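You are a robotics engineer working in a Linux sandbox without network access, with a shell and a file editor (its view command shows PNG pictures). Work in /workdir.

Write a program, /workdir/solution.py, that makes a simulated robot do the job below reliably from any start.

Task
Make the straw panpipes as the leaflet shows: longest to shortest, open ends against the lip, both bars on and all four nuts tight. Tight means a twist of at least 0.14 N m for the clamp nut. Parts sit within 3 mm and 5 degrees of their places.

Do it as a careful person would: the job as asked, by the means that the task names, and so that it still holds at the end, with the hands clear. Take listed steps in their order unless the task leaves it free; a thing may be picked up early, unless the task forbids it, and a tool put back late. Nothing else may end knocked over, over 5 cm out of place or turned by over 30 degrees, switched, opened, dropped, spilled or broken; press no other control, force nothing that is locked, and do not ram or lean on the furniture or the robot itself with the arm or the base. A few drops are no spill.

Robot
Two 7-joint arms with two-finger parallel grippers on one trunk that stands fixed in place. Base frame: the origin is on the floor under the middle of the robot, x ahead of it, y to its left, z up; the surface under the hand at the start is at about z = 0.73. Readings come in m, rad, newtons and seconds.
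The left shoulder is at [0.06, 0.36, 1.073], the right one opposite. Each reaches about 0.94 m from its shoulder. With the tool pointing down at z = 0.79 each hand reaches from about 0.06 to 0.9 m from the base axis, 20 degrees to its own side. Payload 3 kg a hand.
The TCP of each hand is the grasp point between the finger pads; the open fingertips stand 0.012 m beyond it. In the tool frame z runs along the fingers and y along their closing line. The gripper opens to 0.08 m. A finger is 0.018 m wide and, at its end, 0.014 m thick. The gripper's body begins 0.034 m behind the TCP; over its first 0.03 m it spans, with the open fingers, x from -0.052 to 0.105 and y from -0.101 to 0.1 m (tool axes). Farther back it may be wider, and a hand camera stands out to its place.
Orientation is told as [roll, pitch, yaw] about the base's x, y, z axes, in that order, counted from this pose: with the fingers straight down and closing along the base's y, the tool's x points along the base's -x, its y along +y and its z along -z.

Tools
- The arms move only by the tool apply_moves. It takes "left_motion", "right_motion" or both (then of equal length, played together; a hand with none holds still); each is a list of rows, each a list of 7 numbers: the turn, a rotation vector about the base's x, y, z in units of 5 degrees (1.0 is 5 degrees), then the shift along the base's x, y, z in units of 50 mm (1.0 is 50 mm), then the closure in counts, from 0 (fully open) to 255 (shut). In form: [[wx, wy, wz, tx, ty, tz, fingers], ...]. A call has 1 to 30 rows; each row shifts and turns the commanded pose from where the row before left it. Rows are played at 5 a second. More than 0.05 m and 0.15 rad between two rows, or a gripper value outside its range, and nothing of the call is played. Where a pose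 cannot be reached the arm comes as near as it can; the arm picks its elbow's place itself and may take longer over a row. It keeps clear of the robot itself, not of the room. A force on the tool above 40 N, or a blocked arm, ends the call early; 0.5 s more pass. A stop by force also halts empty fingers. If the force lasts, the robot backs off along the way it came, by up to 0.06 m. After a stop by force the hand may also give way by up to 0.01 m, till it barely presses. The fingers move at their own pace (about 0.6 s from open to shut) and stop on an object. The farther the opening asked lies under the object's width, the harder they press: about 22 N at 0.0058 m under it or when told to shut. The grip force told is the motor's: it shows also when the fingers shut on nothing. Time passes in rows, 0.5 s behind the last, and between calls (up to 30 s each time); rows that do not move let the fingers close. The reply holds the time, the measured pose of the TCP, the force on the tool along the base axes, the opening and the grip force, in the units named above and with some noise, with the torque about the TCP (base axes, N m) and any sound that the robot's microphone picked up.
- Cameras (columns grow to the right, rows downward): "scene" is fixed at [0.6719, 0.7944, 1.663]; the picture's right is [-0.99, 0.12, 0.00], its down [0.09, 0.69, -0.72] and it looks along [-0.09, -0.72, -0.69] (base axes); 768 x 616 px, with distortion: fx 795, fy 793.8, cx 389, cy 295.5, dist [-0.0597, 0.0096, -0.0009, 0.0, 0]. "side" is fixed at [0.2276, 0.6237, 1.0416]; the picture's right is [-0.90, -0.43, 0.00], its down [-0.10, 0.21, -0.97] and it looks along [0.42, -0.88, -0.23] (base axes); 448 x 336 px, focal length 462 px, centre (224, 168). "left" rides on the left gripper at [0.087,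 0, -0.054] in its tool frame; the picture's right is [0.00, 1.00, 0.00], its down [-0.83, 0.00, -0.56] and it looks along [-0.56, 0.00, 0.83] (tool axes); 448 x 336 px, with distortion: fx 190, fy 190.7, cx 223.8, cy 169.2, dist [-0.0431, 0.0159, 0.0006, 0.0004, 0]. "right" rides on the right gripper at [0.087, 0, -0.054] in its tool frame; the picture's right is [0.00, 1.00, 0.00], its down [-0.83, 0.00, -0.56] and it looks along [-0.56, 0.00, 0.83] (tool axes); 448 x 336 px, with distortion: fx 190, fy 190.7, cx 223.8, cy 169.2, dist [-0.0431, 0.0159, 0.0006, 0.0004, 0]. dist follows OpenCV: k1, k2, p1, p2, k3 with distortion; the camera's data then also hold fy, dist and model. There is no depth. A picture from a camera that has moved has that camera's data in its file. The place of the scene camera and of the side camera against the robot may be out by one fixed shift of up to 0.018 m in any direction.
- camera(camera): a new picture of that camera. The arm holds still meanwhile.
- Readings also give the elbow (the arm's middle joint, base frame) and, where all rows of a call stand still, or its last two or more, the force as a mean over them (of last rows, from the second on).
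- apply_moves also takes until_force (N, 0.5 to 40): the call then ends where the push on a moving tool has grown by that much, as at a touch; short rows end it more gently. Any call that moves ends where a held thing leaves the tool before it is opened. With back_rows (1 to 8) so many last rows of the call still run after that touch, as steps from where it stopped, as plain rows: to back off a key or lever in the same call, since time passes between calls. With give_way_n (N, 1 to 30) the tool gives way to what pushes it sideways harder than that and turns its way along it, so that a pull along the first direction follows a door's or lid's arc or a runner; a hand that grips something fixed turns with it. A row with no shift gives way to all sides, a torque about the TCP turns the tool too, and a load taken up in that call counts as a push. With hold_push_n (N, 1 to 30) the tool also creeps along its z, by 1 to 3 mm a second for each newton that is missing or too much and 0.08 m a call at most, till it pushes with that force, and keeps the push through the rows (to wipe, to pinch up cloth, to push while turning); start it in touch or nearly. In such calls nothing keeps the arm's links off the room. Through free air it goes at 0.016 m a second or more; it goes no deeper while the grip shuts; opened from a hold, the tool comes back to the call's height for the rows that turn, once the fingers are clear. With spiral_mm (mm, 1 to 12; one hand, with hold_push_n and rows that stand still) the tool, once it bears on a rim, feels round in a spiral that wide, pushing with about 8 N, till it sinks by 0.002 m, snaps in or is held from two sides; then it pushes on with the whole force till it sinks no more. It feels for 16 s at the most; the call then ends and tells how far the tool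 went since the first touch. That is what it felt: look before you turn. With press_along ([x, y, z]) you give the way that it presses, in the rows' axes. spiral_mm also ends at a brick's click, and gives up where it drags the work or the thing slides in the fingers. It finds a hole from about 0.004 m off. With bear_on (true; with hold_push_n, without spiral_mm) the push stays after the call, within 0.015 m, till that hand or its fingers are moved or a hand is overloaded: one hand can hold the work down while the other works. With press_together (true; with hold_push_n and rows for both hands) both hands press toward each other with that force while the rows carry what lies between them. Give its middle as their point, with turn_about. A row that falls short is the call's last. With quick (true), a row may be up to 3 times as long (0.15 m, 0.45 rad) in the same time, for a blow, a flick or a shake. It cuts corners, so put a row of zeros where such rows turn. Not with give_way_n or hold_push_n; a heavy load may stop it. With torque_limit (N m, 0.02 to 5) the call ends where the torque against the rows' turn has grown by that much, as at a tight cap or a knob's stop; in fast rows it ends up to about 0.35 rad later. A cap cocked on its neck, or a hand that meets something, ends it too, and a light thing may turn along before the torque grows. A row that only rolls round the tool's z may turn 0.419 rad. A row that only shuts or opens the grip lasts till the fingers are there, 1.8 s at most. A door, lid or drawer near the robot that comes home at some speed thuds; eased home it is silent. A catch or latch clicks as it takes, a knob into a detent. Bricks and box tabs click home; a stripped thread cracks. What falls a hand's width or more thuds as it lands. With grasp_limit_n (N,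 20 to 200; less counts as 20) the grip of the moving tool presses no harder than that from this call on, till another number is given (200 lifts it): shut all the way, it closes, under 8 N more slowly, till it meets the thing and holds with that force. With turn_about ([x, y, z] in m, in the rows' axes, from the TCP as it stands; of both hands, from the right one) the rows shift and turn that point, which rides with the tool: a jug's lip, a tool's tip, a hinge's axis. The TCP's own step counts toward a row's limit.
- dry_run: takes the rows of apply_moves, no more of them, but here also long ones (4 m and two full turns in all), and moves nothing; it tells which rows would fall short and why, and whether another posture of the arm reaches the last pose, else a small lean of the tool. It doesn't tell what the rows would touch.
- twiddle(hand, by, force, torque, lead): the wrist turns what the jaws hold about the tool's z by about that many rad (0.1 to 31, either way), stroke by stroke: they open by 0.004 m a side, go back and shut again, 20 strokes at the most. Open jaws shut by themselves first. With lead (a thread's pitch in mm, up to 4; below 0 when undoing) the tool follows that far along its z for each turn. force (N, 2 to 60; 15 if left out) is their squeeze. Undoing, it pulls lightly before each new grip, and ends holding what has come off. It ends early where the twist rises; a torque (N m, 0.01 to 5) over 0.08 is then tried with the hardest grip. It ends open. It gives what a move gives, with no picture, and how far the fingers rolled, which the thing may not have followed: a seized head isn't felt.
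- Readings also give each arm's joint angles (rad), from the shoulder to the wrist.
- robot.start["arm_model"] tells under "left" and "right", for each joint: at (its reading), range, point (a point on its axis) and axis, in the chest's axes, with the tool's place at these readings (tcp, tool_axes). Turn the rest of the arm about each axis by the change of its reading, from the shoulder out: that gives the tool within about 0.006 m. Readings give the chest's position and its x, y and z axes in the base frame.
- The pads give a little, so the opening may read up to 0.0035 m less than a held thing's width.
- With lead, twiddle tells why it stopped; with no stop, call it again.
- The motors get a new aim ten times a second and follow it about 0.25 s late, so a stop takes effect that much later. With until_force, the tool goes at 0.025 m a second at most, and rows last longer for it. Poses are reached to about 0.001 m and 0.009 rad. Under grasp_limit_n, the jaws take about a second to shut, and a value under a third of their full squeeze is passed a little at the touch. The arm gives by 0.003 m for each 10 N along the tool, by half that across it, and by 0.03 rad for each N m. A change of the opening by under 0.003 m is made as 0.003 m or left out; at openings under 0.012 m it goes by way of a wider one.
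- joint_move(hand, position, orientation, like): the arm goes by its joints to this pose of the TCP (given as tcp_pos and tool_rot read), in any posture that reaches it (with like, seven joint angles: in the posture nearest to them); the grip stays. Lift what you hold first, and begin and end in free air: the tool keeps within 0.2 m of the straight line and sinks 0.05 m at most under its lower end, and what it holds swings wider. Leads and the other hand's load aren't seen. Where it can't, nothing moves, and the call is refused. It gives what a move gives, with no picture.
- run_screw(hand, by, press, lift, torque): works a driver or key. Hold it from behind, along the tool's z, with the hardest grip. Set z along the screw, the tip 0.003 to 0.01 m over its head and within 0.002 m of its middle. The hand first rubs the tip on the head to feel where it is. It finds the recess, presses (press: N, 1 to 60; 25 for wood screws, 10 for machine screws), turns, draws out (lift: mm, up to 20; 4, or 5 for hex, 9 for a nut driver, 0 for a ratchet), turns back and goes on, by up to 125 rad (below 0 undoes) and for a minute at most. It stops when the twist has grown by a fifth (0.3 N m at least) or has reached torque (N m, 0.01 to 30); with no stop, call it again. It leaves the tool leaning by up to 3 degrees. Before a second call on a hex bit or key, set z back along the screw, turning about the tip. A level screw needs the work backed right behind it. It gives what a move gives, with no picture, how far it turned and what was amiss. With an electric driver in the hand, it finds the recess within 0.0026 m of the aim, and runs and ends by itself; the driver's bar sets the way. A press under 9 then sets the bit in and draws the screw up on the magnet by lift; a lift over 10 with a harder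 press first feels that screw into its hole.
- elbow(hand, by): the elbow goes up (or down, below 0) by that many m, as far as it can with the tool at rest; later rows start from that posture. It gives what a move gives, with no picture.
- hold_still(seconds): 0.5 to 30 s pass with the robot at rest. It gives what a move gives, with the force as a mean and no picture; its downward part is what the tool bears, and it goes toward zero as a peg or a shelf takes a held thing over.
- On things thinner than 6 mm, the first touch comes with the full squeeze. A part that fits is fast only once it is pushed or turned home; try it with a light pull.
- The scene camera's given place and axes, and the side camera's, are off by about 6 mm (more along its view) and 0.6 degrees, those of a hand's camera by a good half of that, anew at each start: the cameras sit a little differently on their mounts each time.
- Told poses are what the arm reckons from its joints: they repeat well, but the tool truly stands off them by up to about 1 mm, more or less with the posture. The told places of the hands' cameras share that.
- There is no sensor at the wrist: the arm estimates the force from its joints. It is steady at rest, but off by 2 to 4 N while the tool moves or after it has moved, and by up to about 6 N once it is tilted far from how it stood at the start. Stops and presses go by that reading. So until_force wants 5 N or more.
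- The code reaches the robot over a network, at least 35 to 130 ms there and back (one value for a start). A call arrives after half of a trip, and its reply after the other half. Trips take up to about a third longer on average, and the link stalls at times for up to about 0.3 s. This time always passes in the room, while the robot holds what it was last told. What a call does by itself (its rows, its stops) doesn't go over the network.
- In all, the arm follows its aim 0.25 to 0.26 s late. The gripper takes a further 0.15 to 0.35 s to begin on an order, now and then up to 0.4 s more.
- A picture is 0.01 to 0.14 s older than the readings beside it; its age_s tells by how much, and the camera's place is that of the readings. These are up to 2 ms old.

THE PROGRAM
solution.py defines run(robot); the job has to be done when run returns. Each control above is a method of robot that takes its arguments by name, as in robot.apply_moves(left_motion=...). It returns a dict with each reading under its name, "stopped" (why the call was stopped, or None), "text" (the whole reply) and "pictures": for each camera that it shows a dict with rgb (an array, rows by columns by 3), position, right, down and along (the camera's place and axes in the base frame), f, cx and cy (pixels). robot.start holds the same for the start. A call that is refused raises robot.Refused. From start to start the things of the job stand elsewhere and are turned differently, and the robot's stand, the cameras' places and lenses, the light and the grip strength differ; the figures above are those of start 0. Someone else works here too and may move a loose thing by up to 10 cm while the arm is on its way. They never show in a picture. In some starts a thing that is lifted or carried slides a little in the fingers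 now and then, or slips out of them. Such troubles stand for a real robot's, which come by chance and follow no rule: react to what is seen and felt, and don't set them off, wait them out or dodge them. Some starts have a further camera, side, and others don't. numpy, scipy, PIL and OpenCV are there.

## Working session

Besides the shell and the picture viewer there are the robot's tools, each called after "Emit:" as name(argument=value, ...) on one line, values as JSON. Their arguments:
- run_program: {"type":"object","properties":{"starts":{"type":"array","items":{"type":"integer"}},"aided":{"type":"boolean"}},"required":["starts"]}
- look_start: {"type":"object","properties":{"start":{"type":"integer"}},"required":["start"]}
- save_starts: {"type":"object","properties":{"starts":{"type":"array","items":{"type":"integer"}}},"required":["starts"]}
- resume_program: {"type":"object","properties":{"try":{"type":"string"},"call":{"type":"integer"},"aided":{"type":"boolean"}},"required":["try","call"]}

Start 0 reads:
t: 0.0
left_tcp_pos: [0.5305, 0.2218, 1.0404]
left_tool_rot: [0.0, 0.0, 0.0]
left_contact_force: [0.0, 0.0, 0.0]
left_torque: [0.0, 0.0, 0.0]
left_grip_width: 0.0801
left_gripper_force: 0.0
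left_joint angles: [0.168, -0.136, 0.115, 2.307, 0.019, 0.969, 0.272]
left_elbow: [0.0961, 0.344, 1.3969]
right_tcp_pos: [0.5067, -0.3064, 1.0048]
right_tool_rot: [0.0, 0.0, 0.0]
right_contact_force: [0.0, 0.0, 0.0]
right_torque: [0.0, 0.0, 0.0]
right_grip_width: 0.0801
right_gripper_force: 0.0
right_joint angles: [0.038, -0.204, 0.08, 2.484, 0.021, 0.862, 0.103]
right_elbow: [0.076, -0.3528, 1.3993]
chest position: [-0.0, -0.0002, 1.073]
chest axes: [[1.0, 0.0004, 0.0], [-0.0004, 1.0, 0.0], [0.0, 0.0, 1.0]]
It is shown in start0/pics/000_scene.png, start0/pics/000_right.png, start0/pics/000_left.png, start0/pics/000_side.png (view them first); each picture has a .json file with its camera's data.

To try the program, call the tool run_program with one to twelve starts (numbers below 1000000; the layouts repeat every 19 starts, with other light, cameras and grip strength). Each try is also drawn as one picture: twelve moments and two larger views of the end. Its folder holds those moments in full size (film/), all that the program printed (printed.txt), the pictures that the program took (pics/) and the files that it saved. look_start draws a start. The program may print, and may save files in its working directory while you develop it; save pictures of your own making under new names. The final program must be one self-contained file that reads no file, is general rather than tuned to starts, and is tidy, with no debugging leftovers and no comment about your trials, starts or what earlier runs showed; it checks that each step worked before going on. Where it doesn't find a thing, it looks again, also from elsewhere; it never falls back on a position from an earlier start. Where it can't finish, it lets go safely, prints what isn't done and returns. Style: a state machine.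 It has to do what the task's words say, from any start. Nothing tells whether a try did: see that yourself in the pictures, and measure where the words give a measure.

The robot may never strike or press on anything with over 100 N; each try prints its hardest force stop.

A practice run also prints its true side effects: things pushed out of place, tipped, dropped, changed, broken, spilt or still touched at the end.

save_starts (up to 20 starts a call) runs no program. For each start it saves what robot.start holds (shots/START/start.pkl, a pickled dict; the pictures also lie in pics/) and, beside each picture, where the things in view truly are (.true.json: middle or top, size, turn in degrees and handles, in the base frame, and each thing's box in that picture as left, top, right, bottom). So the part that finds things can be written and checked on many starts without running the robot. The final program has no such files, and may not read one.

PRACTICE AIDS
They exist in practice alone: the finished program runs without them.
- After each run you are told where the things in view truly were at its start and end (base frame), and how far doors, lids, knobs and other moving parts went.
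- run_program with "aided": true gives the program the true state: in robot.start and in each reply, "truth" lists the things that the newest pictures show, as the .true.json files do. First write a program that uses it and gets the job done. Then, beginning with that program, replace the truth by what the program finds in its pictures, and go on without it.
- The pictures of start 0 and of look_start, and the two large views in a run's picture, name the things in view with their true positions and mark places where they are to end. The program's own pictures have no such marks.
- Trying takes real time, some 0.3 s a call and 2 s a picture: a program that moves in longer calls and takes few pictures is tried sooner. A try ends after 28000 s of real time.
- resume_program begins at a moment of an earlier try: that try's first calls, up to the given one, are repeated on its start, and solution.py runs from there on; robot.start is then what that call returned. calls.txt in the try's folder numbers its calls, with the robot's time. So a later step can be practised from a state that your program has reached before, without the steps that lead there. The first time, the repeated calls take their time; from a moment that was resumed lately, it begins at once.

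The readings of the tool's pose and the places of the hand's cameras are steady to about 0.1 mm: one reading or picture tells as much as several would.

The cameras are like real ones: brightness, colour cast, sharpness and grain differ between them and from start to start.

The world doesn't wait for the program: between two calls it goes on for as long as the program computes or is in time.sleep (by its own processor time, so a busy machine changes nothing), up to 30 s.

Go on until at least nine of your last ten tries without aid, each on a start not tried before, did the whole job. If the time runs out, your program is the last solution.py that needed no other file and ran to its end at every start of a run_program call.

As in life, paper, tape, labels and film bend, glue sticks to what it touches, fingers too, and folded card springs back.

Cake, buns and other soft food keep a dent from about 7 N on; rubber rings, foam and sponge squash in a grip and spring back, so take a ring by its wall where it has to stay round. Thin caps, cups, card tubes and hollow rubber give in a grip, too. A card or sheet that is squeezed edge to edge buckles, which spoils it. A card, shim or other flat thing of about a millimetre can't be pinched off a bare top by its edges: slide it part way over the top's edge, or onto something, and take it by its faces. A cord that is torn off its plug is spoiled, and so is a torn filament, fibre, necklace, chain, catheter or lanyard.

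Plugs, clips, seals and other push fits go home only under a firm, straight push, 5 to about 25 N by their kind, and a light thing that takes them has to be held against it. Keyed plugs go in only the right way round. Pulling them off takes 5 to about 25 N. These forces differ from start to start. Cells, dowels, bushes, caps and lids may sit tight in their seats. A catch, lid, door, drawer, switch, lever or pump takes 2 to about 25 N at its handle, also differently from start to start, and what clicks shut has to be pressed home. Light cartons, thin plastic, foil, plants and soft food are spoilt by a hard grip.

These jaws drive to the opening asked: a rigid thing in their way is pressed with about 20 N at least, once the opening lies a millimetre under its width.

```bash
cd /workdir; ls -laR . | head -50; cat start0/pics/*.json; nproc; free -g; python3 -c "import cv2, scipy, numpy; print(cv2.__version__, scipy.__version__, numpy.__version__)"
```

```text
.:
total 16
drwxr-xr-x  4 agent agent 4096 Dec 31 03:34 .
drwxr-xr-x 22 root  root  4096 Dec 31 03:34 ..
drwxr-xr-x  2 agent agent 4096 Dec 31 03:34 pics
drwxr-xr-x  3 agent agent 4096 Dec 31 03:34 start0

./pics:
total 8
drwxr-xr-x 2 agent agent 4096 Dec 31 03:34 .
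drwxr-xr-x 4 agent agent 4096 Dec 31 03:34 ..

./start0:
total 12
drwxr-xr-x 3 agent agent 4096 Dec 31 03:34 .
drwxr-xr-x 4 agent agent 4096 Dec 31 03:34 ..
drwxr-xr-x 2 agent agent 4096 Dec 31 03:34 pics

./start0/pics:
total 1328
drwxr-xr-x 2 agent agent   4096 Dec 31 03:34 .
drwxr-xr-x 3 agent agent   4096 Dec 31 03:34 ..
-rw-r--r-- 1 agent agent    273 Jan  1  1970 000_left.json
-rw-r--r-- 1 agent agent 234419 Jan  1  1970 000_left.png
-rw-r--r-- 1 agent agent    274 Jan  1  1970 000_right.json
-rw-r--r-- 1 agent agent 242502 Jan  1  1970 000_right.png
-rw-r--r-- 1 agent agent    273 Jan  1  1970 000_scene.json
-rw-r--r-- 1 agent agent 612457 Jan  1  1970 000_scene.png
-rw-r--r-- 1 agent agent    198 Jan  1  1970 000_side.json
-rw-r--r-- 1 agent agent 233624 Jan  1  1970 000_side.png
{"position": [0.4432, 0.2215, 1.0948], "right": [-0.0009, 1.0, 0.0002], "down": [0.8272, 0.0006, 0.5618], "along": [0.5618, 0.0007, -0.8272], "f": 190.0, "cx": 223.8, "cy": 169.2, "fy": 190.7, "dist": [-0.0431, 0.0159, 0.0006, 0.0004, 0], "model": "radial", "age_s": 0.122}{"position": [0.4197, -0.3059, 1.0577], "right": [-0.0007, 1.0, 0.0002], "down": [0.8274, 0.0005, 0.5615], "along": [0.5615, 0.0006, -0.8274], "f": 190.0, "cx": 223.8, "cy": 169.2, "fy": 190.7, "dist": [-0.0431, 0.0159, 0.0006, 0.0004, 0], "model": "radial", "age_s": 0.114}{"position": [0.6719, 0.7944, 1.663], "right": [-0.9923, 0.1235, 0.0], "down": [0.0853, 0.6853, -0.7232], "along": [-0.0893, -0.7177, -0.6906], "f": 795.0, "cx": 389.0, "cy": 295.5, "fy": 793.8, "dist": [-0.0597, 0.0096, -0.0009, 0.0, 0], "model": "radial", "age_s": 0.113}{"position": [0.2276, 0.6237, 1.0416], "right": [-0.9024, -0.4309, 0.0], "down": [-0.0993, 0.208, -0.9731], "along": [0.4193, -0.8781, -0.2305], "f": 461.6, "cx": 224.0, "cy": 168.0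, "age_s": 0.128}2
               total        used        free      shared  buff/cache   available
Mem:               3           0           3           0           0           3
Swap:              0           0           0
4.12.0 1.16.1 2.3.5
```

View /workdir/start0/pics/000_scene.png

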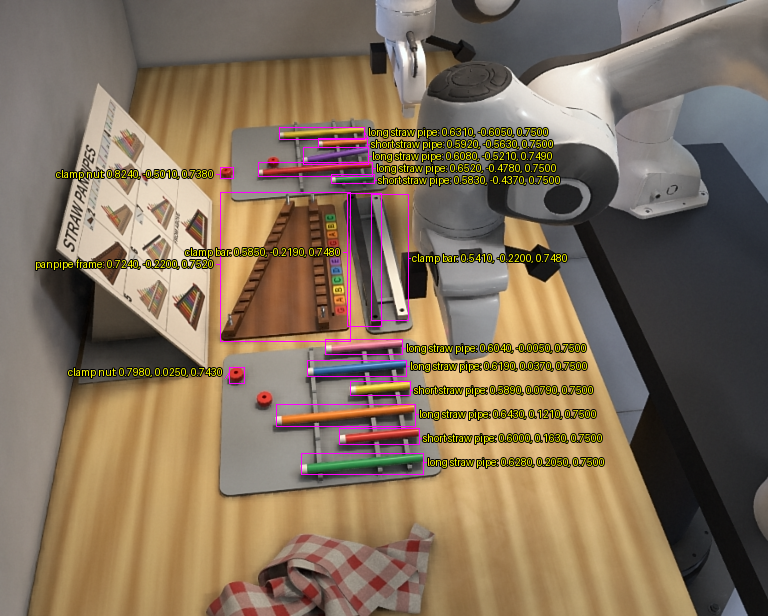

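View /workdir/start0/pics/000_right.png

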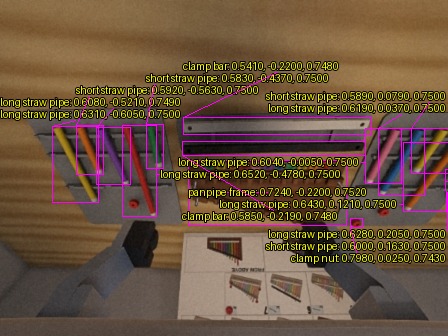

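View /workdir/start0/pics/000_left.png

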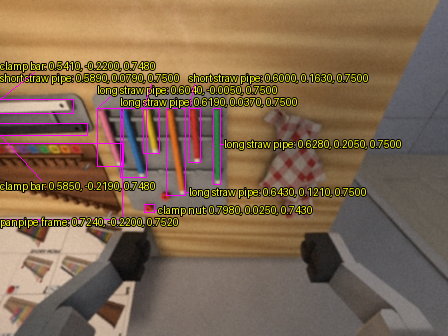

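View /workdir/start0/pics/000_side.png

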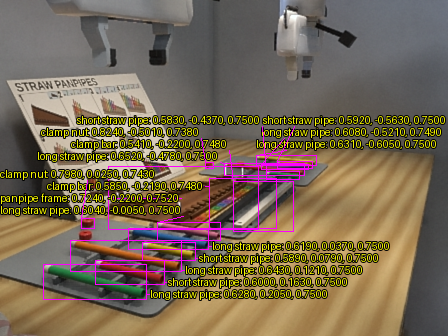

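Emit:
save_starts(starts=[0,1,2,3,4,5,6,7,8,9,10,11,12,13,14,15,16,17,18])

```text
shots/0: start.pkl, pics/000_scene.true.json, pics/000_right.true.json, pics/000_left.true.json, pics/000_side.true.json
shots/1: start.pkl, pics/000_scene.true.json, pics/000_right.true.json, pics/000_left.true.json, pics/000_side.true.json
shots/2: start.pkl, pics/000_scene.true.json, pics/000_right.true.json, pics/000_left.true.json, pics/000_side.true.json
shots/3: start.pkl, pics/000_scene.true.json, pics/000_right.true.json, pics/000_left.true.json, pics/000_side.true.json
shots/4: start.pkl, pics/000_scene.true.json, pics/000_right.true.json, pics/000_left.true.json, pics/000_side.true.json
shots/5: start.pkl, pics/000_scene.true.json, pics/000_right.true.json, pics/000_left.true.json, pics/000_side.true.json
shots/6: start.pkl, pics/000_scene.true.json, pics/000_right.true.json, pics/000_left.true.json, pics/000_side.true.json
shots/7: start.pkl, pics/000_scene.true.json, pics/000_right.true.json, pics/000_left.true.json, pics/000_side.true.json
shots/8: start.pkl, pics/000_scene.true.json, pics/000_right.true.json, pics/000_left.true.json, pics/000_side.true.json
shots/9: start.pkl, pics/000_scene.true.json, pics/000_right.true.json, pics/000_left.true.json, pics/000_side.true.json
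shots/10: start.pkl, pics/000_scene.true.json, pics/000_right.true.json, pics/000_left.true.json, pics/000_side.true.json
shots/11: start.pkl, pics/000_scene.true.json, pics/000_right.true.json, pics/000_left.true.json, pics/000_side.true.json
shots/12: start.pkl, pics/000_scene.true.json, pics/000_right.true.json, pics/000_left.true.json, pics/000_side.true.json
shots/13: start.pkl, pics/000_scene.true.json, pics/000_right.true.json, pics/000_left.true.json, pics/000_side.true.json
shots/14: start.pkl, pics/000_scene.true.json, pics/000_right.true.json, pics/000_left.true.json, pics/000_side.true.json
shots/15: start.pkl, pics/000_scene.true.json, pics/000_right.true.json, pics/000_left.true.json, pics/000_side.true.json
shots/16: start.pkl, pics/000_scene.true.json, pics/000_right.true.json, pics/000_left.true.json, pics/000_side.true.json
shots/17: start.pkl, pics/000_scene.true.json, pics/000_right.true.json, pics/000_left.true.json, pics/000_side.true.json
shots/18: start.pkl, pics/000_scene.true.json, pics/000_right.true.json, pics/000_left.true.json, pics/000_side.true.json
```

```bash
cd /workdir; ls -R shots | head -40; cat shots/0/pics/*scene*.true.json
```

```text
shots:
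0
1
10
11
12
13
14
15
16
17
18
2
3
4
5
6
7
8
9

shots/0:
pics
start.pkl

shots/0/pics:
000_left.json
000_left.png
000_left.true.json
000_right.json
000_right.png
000_right.true.json
000_scene.json
000_scene.png
000_scene.true.json
000_side.json
000_side.png
000_side.true.json

shots/1:
{"time_s": 0.0, "things": [{"name": "panpipe frame", "centre": [0.724, -0.22, 0.752], "size": [0.324, 0.203, 0.045], "yaw": -90.0, "tilt": 0, "foot_top_z": [0.73, 0.775], "box": [220, 192, 350, 341]}, {"name": "long straw pipe", "centre": [0.652, -0.478, 0.75], "size": [0.012, 0.012, 0.219], "yaw": -89.0, "tilt": 90, "foot_top_z": [0.744, 0.756], "box": [258, 162, 372, 176]}, {"name": "long straw pipe", "centre": [0.643, 0.121, 0.75], "size": [0.012, 0.012, 0.195], "yaw": -90.0, "tilt": 90, "foot_top_z": [0.744, 0.756], "box": [276, 404, 415, 426]}, {"name": "long straw pipe", "centre": [0.631, -0.605, 0.75], "size": [0.012, 0.012, 0.174], "yaw": -89.0, "tilt": 90, "foot_top_z": [0.744, 0.756], "box": [279, 127, 364, 139]}, {"name": "long straw pipe", "centre": [0.628, 0.205, 0.75], "size": [0.012, 0.012, 0.164], "yaw": -90.0, "tilt": 90, "foot_top_z": [0.744, 0.756], "box": [301, 453, 423, 474]}, {"name": "long straw pipe", "centre": [0.619, 0.037, 0.75], "size": [0.012, 0.012, 0.146], "yaw": -90.0, "tilt": 90, "foot_top_z": [0.744, 0.756], "box": [307, 360, 406, 376]}, {"name": "long straw pipe", "centre": [0.608, -0.521, 0.749], "size": [0.012, 0.012, 0.13], "yaw": -89.0, "tilt": 97, "foot_top_z": [0.736, 0.763], "box": [303, 147, 368, 164]}, {"name": "long straw pipe", "centre": [0.604, -0.005, 0.75], "size": [0.012, 0.012, 0.116], "yaw": -90.0, "tilt": 90, "foot_top_z": [0.744, 0.756], "box": [325, 339, 402, 354]}, {"name": "short straw pipe", "centre": [0.6, 0.163, 0.75], "size": [0.012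, 0.012, 0.109], "yaw": -90.0, "tilt": 90, "foot_top_z": [0.744, 0.756], "box": [339, 428, 419, 444]}, {"name": "short straw pipe", "centre": [0.592, -0.563, 0.75], "size": [0.012, 0.012, 0.097], "yaw": -89.0, "tilt": 90, "foot_top_z": [0.744, 0.756], "box": [318, 138, 367, 147]}, {"name": "short straw pipe", "centre": [0.589, 0.079, 0.75], "size": [0.012, 0.012, 0.087], "yaw": -90.0, "tilt": 90, "foot_top_z": [0.744, 0.756], "box": [350, 381, 410, 395]}, {"name": "short straw pipe", "centre": [0.583, -0.437, 0.75], "size": [0.012, 0.012, 0.082], "yaw": -89.0, "tilt": 90, "foot_top_z": [0.744, 0.756], "box": [331, 174, 374, 183]}, {"name": "clamp bar", "centre": [0.541, -0.22, 0.748], "size": [0.318, 0.016, 0.01], "yaw": -88.0, "tilt": 0, "foot_top_z": [0.743, 0.753], "box": [371, 194, 408, 320]}, {"name": "clamp bar", "centre": [0.585, -0.219, 0.748], "size": [0.334, 0.016, 0.01], "yaw": -88.0, "tilt": 0, "foot_top_z": [0.743, 0.753], "box": [347, 193, 381, 326]}, {"name": "clamp nut", "centre": [0.798, 0.025, 0.743], "size": [0.022, 0.022, 0.014], "yaw": -90.0, "tilt": 0, "foot_top_z": [0.736, 0.75], "box": [229, 367, 244, 383]}, {"name": "clamp nut", "centre": [0.824, -0.501, 0.738], "size": [0.022, 0.022, 0.014], "yaw": -47.0, "tilt": 12, "foot_top_z": [0.728, 0.748], "box": [220, 167, 233, 178]}]}
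```

```bash
cd /workdir; cat > /tmp/a.py <<'E'
import pickle, json, cv2, numpy as np
s=pickle.load(open('shots/0/start.pkl','rb'))
for k,v in s.items():
    if k=='pictures':
        for c,p in v.items(): print(c,{a:(b if a!='rgb' else b.shape) for a,b in p.items()})
    else: print(k,v)
im=cv2.imread('shots/0/pics/000_scene.png')
cv2.imwrite('/tmp/v.png',cv2.resize(im[70:510,40:480],None,fx=3,fy=3,interpolation=cv2.INTER_CUBIC))
E
python3 /tmp/a.py
```

```text
stopped None
text t: 0.0
left_tcp_pos: [0.5305, 0.2218, 1.0404]
left_tool_rot: [0.0, 0.0, 0.0]
left_contact_force: [0.0, 0.0, 0.0]
left_torque: [0.0, 0.0, 0.0]
left_grip_width: 0.0801
left_gripper_force: 0.0
left_joint angles: [0.168, -0.136, 0.115, 2.307, 0.019, 0.969, 0.272]
left_elbow: [0.0961, 0.344, 1.3969]
right_tcp_pos: [0.5067, -0.3064, 1.0048]
right_tool_rot: [0.0, 0.0, 0.0]
right_contact_force: [0.0, 0.0, 0.0]
right_torque: [0.0, 0.0, 0.0]
right_grip_width: 0.0801
right_gripper_force: 0.0
right_joint angles: [0.038, -0.204, 0.08, 2.484, 0.021, 0.862, 0.103]
right_elbow: [0.076, -0.3528, 1.3993]
chest position: [-0.0, -0.0002, 1.073]
chest axes: [[1.0, 0.0004, 0.0], [-0.0004, 1.0, 0.0], [0.0, 0.0, 1.0]]
t 0.0
left_tcp_pos [0.5305, 0.2218, 1.0404]
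left_tool_rot [0.0, 0.0, 0.0]
left_contact_force [0.0, 0.0, 0.0]
left_torque [0.0, 0.0, 0.0]
left_grip_width 0.0801
left_gripper_force 0.0
left_joint angles [0.168, -0.136, 0.115, 2.307, 0.019, 0.969, 0.272]
left_elbow [0.0961, 0.344, 1.3969]
right_tcp_pos [0.5067, -0.3064, 1.0048]
right_tool_rot [0.0, 0.0, 0.0]
right_contact_force [0.0, 0.0, 0.0]
right_torque [0.0, 0.0, 0.0]
right_grip_width 0.0801
right_gripper_force 0.0
right_joint angles [0.038, -0.204, 0.08, 2.484, 0.021, 0.862, 0.103]
right_elbow [0.076, -0.3528, 1.3993]
chest position [-0.0, -0.0002, 1.073]
chest axes [[1.0, 0.0004, 0.0], [-0.0004, 1.0, 0.0], [0.0, 0.0, 1.0]]
scene {'position': array([0.6719, 0.7944, 1.663 ]), 'right': array([-0.9923,  0.1235,  0.    ]), 'down': array([ 0.0853,  0.6853, -0.7232]), 'along': array([-0.0893, -0.7177, -0.6906]), 'f': 795.0, 'cx': 389.0, 'cy': 295.5, 'fy': 793.8, 'dist': array([-0.0597,  0.0096, -0.0009,  0.    ,  0.    ]), 'model': 'radial', 'age_s': 0.113, 'rgb': (616, 768, 3)}
right {'position': array([ 0.4197, -0.3059,  1.0577]), 'right': array([-7.e-04,  1.e+00,  2.e-04]), 'down': array([8.274e-01, 5.000e-04, 5.615e-01]), 'along': array([ 5.615e-01,  6.000e-04, -8.274e-01]), 'f': 190.0, 'cx': 223.8, 'cy': 169.2, 'fy': 190.7, 'dist': array([-0.0431,  0.0159,  0.0006,  0.0004,  0.    ]), 'model': 'radial', 'age_s': 0.114, 'rgb': (336, 448, 3)}
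left {'position': array([0.4432, 0.2215, 1.0948]), 'right': array([-9.e-04,  1.e+00,  2.e-04]), 'down': array([8.272e-01, 6.000e-04, 5.618e-01]), 'along': array([ 5.618e-01,  7.000e-04, -8.272e-01]), 'f': 190.0, 'cx': 223.8, 'cy': 169.2, 'fy': 190.7, 'dist': array([-0.0431,  0.0159,  0.0006,  0.0004,  0.    ]), 'model': 'radial', 'age_s': 0.122, 'rgb': (336, 448, 3)}
side {'position': array([0.2276, 0.6237, 1.0416]), 'right': array([-0.9024, -0.4309,  0.    ]), 'down': array([-0.0993,  0.208 , -0.9731]), 'along': array([ 0.4193, -0.8781, -0.2305]), 'f': 461.6, 'cx': 224.0, 'cy': 168.0, 'age_s': 0.128, 'rgb': (336, 448, 3)}
arm_model {'left': {'at': [0.1679, -0.13561, 0.11589, 2.30785, 0.01885, 0.96883, 0.2721], 'range': [[-2.86234, 2.86234], [-1.72788, 1.72788], [-2.86234, 2.86234], [0.10472, 3.03687], [-2.86234, 2.86234], [-0.57596, 3.12414], [-3.64774, 2.07694]], 'point': [[0.06, 0.36, 0.0], [0.06, 0.36, 0.0], [0.0179, 0.3671, 0.3131], [0.0963, 0.3442, 0.3242], [0.4457, 0.2451, 0.1746], [0.4457, 0.2451, 0.1746], [0.5305, 0.2214, 0.0676]], 'axis': [[0.0, 0.0, -1.0], [0.1672, 0.9859, 0.0], [0.1333, -0.0226, -0.9908], [0.279, 0.9602, 0.0156], [-0.7938, 0.2214, 0.5665], [0.2688, 0.9632, 0.0001], [0.0002, -0.0002, 1.0]], 'slides': [False, False, False, False, False, False, False], 'tcp': [0.5304, 0.2214, -0.0324], 'tool_axes': [[-1.0, 0.0, 0.0002], [0.0, 1.0, 0.0002], [-0.0002, 0.0002, -1.0]]}, 'right': {'at': [0.03805, -0.20508, 0.08046, 2.4843, 0.02164, 0.86219, 0.10297], 'range': [[-2.86234, 2.86234], [-1.72788, 1.72788], [-2.86234, 2.86234], [0.10472, 3.03687], [-2.86234, 2.86234], [-0.57596, 3.12414], [-3.64774, 2.07694]], 'point': [[0.06, -0.36, 0.0], [0.06, -0.36, 0.0], [-0.0043, -0.3624, 0.3094], [0.0759, -0.3528, 0.3261], [0.4191, -0.3156, 0.1387], [0.4191, -0.3156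, 0.1387], [0.5066, -0.3065, 0.0317]], 'axis': [[0.0, 0.0, 1.0], [-0.038, 0.9993, 0.0], [-0.2034, -0.0077, 0.9791], [-0.1166, 0.9931, -0.0164], [0.755, 0.0779, -0.6511], [-0.1026, 0.9947, 0.0], [-0.0004, 0.0, -1.0]], 'slides': [False, False, False, False, False, False, False], 'tcp': [0.5065, -0.3065, -0.0683], 'tool_axes': [[-1.0, 0.0002, 0.0004], [0.0002, 1.0, 0.0], [-0.0004, 0.0, -1.0]]}}
```

View /tmp/v.png

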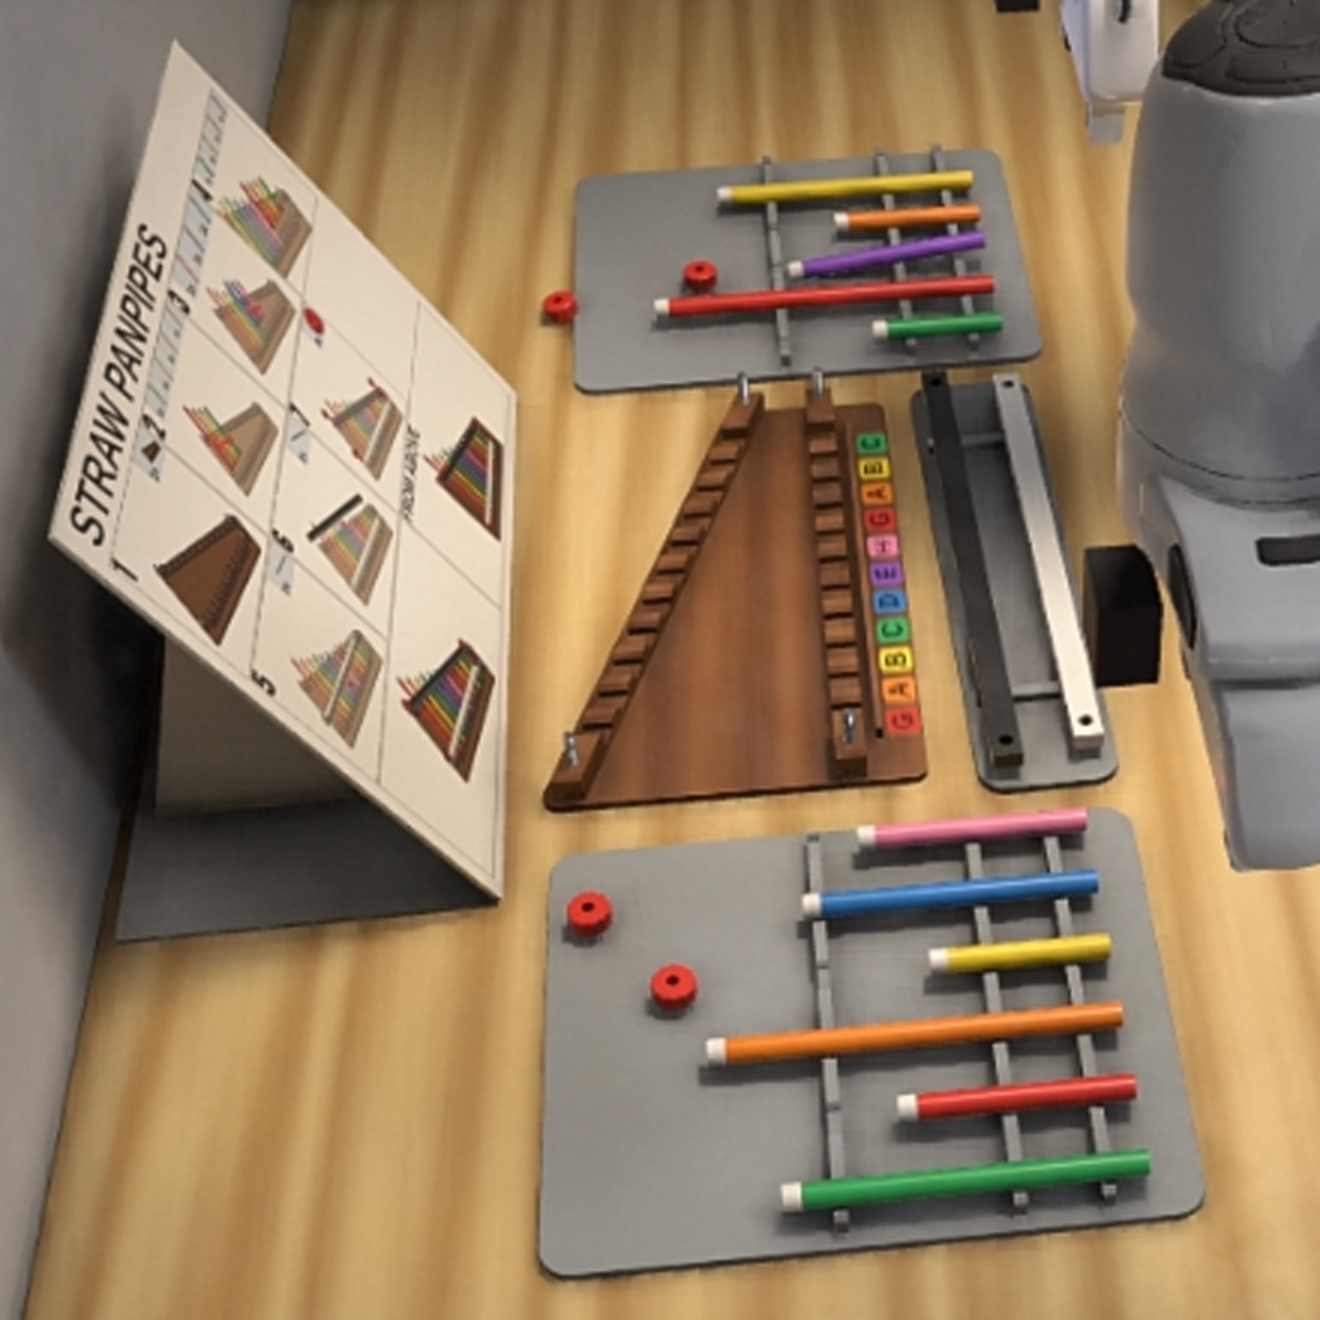

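```bash
cd /workdir; cat > /tmp/a.py <<'E'
import pickle, json, cv2, numpy as np
ims=[]
for i in range(19):
    im=cv2.imread(f'shots/{i}/pics/000_scene.png')
    cv2.putText(im,str(i),(10,40),0,1.2,(0,255,255),2)
    ims.append(im)
ims.append(ims[0]*0)
for k in range(5):
    cv2.imwrite(f'/tmp/m{k}.png',np.vstack([np.hstack(ims[4*k:4*k+2]),np.hstack(ims[4*k+2:4*k+4])]))
import os
for i in range(19):
    s=pickle.load(open(f'shots/{i}/start.pkl','rb'))
    t=json.load(open(f'shots/{i}/pics/000_scene.true.json'))['things']
    fr=[x for x in t if 'frame' in x['name']]
    print(i,list(s['pictures']),s['pictures']['scene']['position'],s['left_tcp_pos'],s['right_tcp_pos'],s['chest position'],[(f['centre'],f['yaw'],f['size']) for f in fr],len(t))
E
python3 /tmp/a.py
```

```text
0 ['scene', 'right', 'left', 'side'] [0.6719 0.7944 1.663 ] [0.5305, 0.2218, 1.0404] [0.5067, -0.3064, 1.0048] [-0.0, -0.0002, 1.073] [([0.724, -0.22, 0.752], -90.0, [0.324, 0.203, 0.045])] 16
1 ['scene', 'right', 'left', 'side'] [ 0.2843 -0.8254  1.5243] [0.6165, 0.2736, 0.9825] [0.5035, -0.2857, 1.0064] [-0.0, -0.0001, 1.073] [([0.724, -0.22, 0.752], -90.0, [0.324, 0.203, 0.045])] 16
2 ['scene', 'right', 'left', 'side'] [ 0.0622 -0.7738  1.3971] [0.563, 0.2211, 1.0356] [0.502, -0.1892, 1.0507] [0.0001, -0.0001, 1.073] [([0.724, -0.22, 0.752], -90.0, [0.324, 0.203, 0.045])] 16
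3 ['scene', 'right', 'left', 'side'] [ 0.4135 -0.8047  1.6012] [0.6069, 0.2535, 1.028] [0.5709, -0.2039, 1.0611] [-0.0, 0.0002, 1.0729] [([0.724, -0.22, 0.752], -90.0, [0.324, 0.203, 0.045])] 16
4 ['scene', 'right', 'left', 'side'] [0.8153 0.7268 1.7062] [0.5756, 0.2119, 1.0052] [0.6065, -0.2439, 1.0158] [0.0, -0.0, 1.073] [([0.724, -0.22, 0.752], -90.0, [0.324, 0.203, 0.045])] 16
5 ['scene', 'right', 'left', 'side'] [ 0.0951 -0.7088  1.4937] [0.5188, 0.2217, 1.0276] [0.6077, -0.3019, 1.0632] [-0.0, -0.0, 1.073] [([0.725, -0.209, 0.752], -90.0, [0.324, 0.203, 0.045])] 16
6 ['scene', 'right', 'left', 'side'] [0.8962 0.3784 1.5914] [0.636, 0.2486, 1.0725] [0.5705, -0.337, 1.0672] [-0.0001, -0.0001, 1.0728] [([0.724, -0.22, 0.752], -90.0, [0.324, 0.203, 0.045])] 16
7 ['scene', 'right', 'left', 'side'] [ 0.4357 -0.8534  1.6051] [0.5243, 0.0849, 0.9997] [0.4388, -0.2674, 1.0261] [0.0, 0.0, 1.073] [([0.724, -0.32, 0.752], -90.0, [0.324, 0.203, 0.045])] 16
8 ['scene', 'right', 'left', 'side'] [ 0.1246 -0.7136  1.517 ] [0.5773, 0.19, 1.0515] [0.5074, -0.1909, 1.0136] [0.0, 0.0, 1.073] [([0.722, -0.233, 0.752], -90.0, [0.324, 0.203, 0.045])] 16
9 ['scene', 'right', 'left', 'side'] [ 0.6425 -0.7653  1.614 ] [0.6399, 0.1674, 0.9838] [0.5397, -0.2939, 1.0599] [-0.0001, -0.0, 1.0729] [([0.724, -0.22, 0.752], -90.0, [0.324, 0.203, 0.045])] 16
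10 ['scene', 'right', 'left', 'side'] [0.6182 0.4772 1.5267] [0.5259, 0.1495, 1.0677] [0.5224, -0.2698, 1.0267] [0.0001, -0.0001, 1.0731] [([0.773, -0.22, 0.752], -90.0, [0.324, 0.203, 0.045])] 16
11 ['scene', 'right', 'left', 'side'] [ 0.7225 -0.8894  1.5417] [0.4876, 0.17, 0.9986] [0.5389, -0.251, 0.9726] [-0.0001, 0.0001, 1.0729] [([0.724, -0.27, 0.752], -90.0, [0.324, 0.203, 0.045])] 16
12 ['scene', 'right', 'left', 'side'] [ 0.8637 -0.6913  1.5579] [0.5476, 0.2742, 1.0447] [0.4961, -0.2117, 1.0195] [-0.0, -0.0, 1.0729] [([0.724, -0.17, 0.752], -90.0, [0.324, 0.203, 0.045])] 16
13 ['scene', 'right', 'left', 'side'] [ 0.1338 -0.9244  1.3878] [0.5785, 0.1523, 1.0419] [0.5325, -0.307, 0.9977] [-0.0001, -0.0001, 1.073] [([0.723, -0.32, 0.752], -90.0, [0.324, 0.203, 0.045])] 16
14 ['scene', 'right', 'left', 'side'] [0.314  0.5149 1.3689] [0.6208, 0.1941, 1.0633] [0.505, -0.2844, 0.9934] [-0.0001, -0.0, 1.0729] [([0.723, -0.288, 0.752], -90.0, [0.324, 0.203, 0.045])] 16
15 ['scene', 'right', 'left', 'side'] [ 0.0238 -0.7182  1.4007] [0.5499, 0.2139, 1.0235] [0.5776, -0.2983, 1.0732] [-0.0, 0.0001, 1.073] [([0.724, -0.22, 0.752], -90.0, [0.324, 0.203, 0.045])] 16
16 ['scene', 'right', 'left', 'side'] [0.9115 0.5888 1.3823] [0.5435, 0.3136, 0.971] [0.6146, -0.1953, 1.0619] [-0.0001, 0.0, 1.0728] [([0.723, -0.17, 0.752], -90.0, [0.324, 0.203, 0.045])] 16
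17 ['scene', 'right', 'left', 'side'] [ 0.1195 -0.7446  1.4633] [0.4925, 0.1567, 1.0712] [0.5381, -0.2101, 0.9918] [0.0001, 0.0, 1.0728] [([0.724, -0.22, 0.752], -90.0, [0.324, 0.203, 0.045])] 16
18 ['scene', 'right', 'left', 'side'] [ 0.2653 -0.654   1.5145] [0.6076, 0.2712, 0.976] [0.6572, -0.1511, 1.0743] [-0.0001, 0.0, 1.0732] [([0.773, -0.12, 0.752], -90.0, [0.324, 0.203, 0.045])] 16
```

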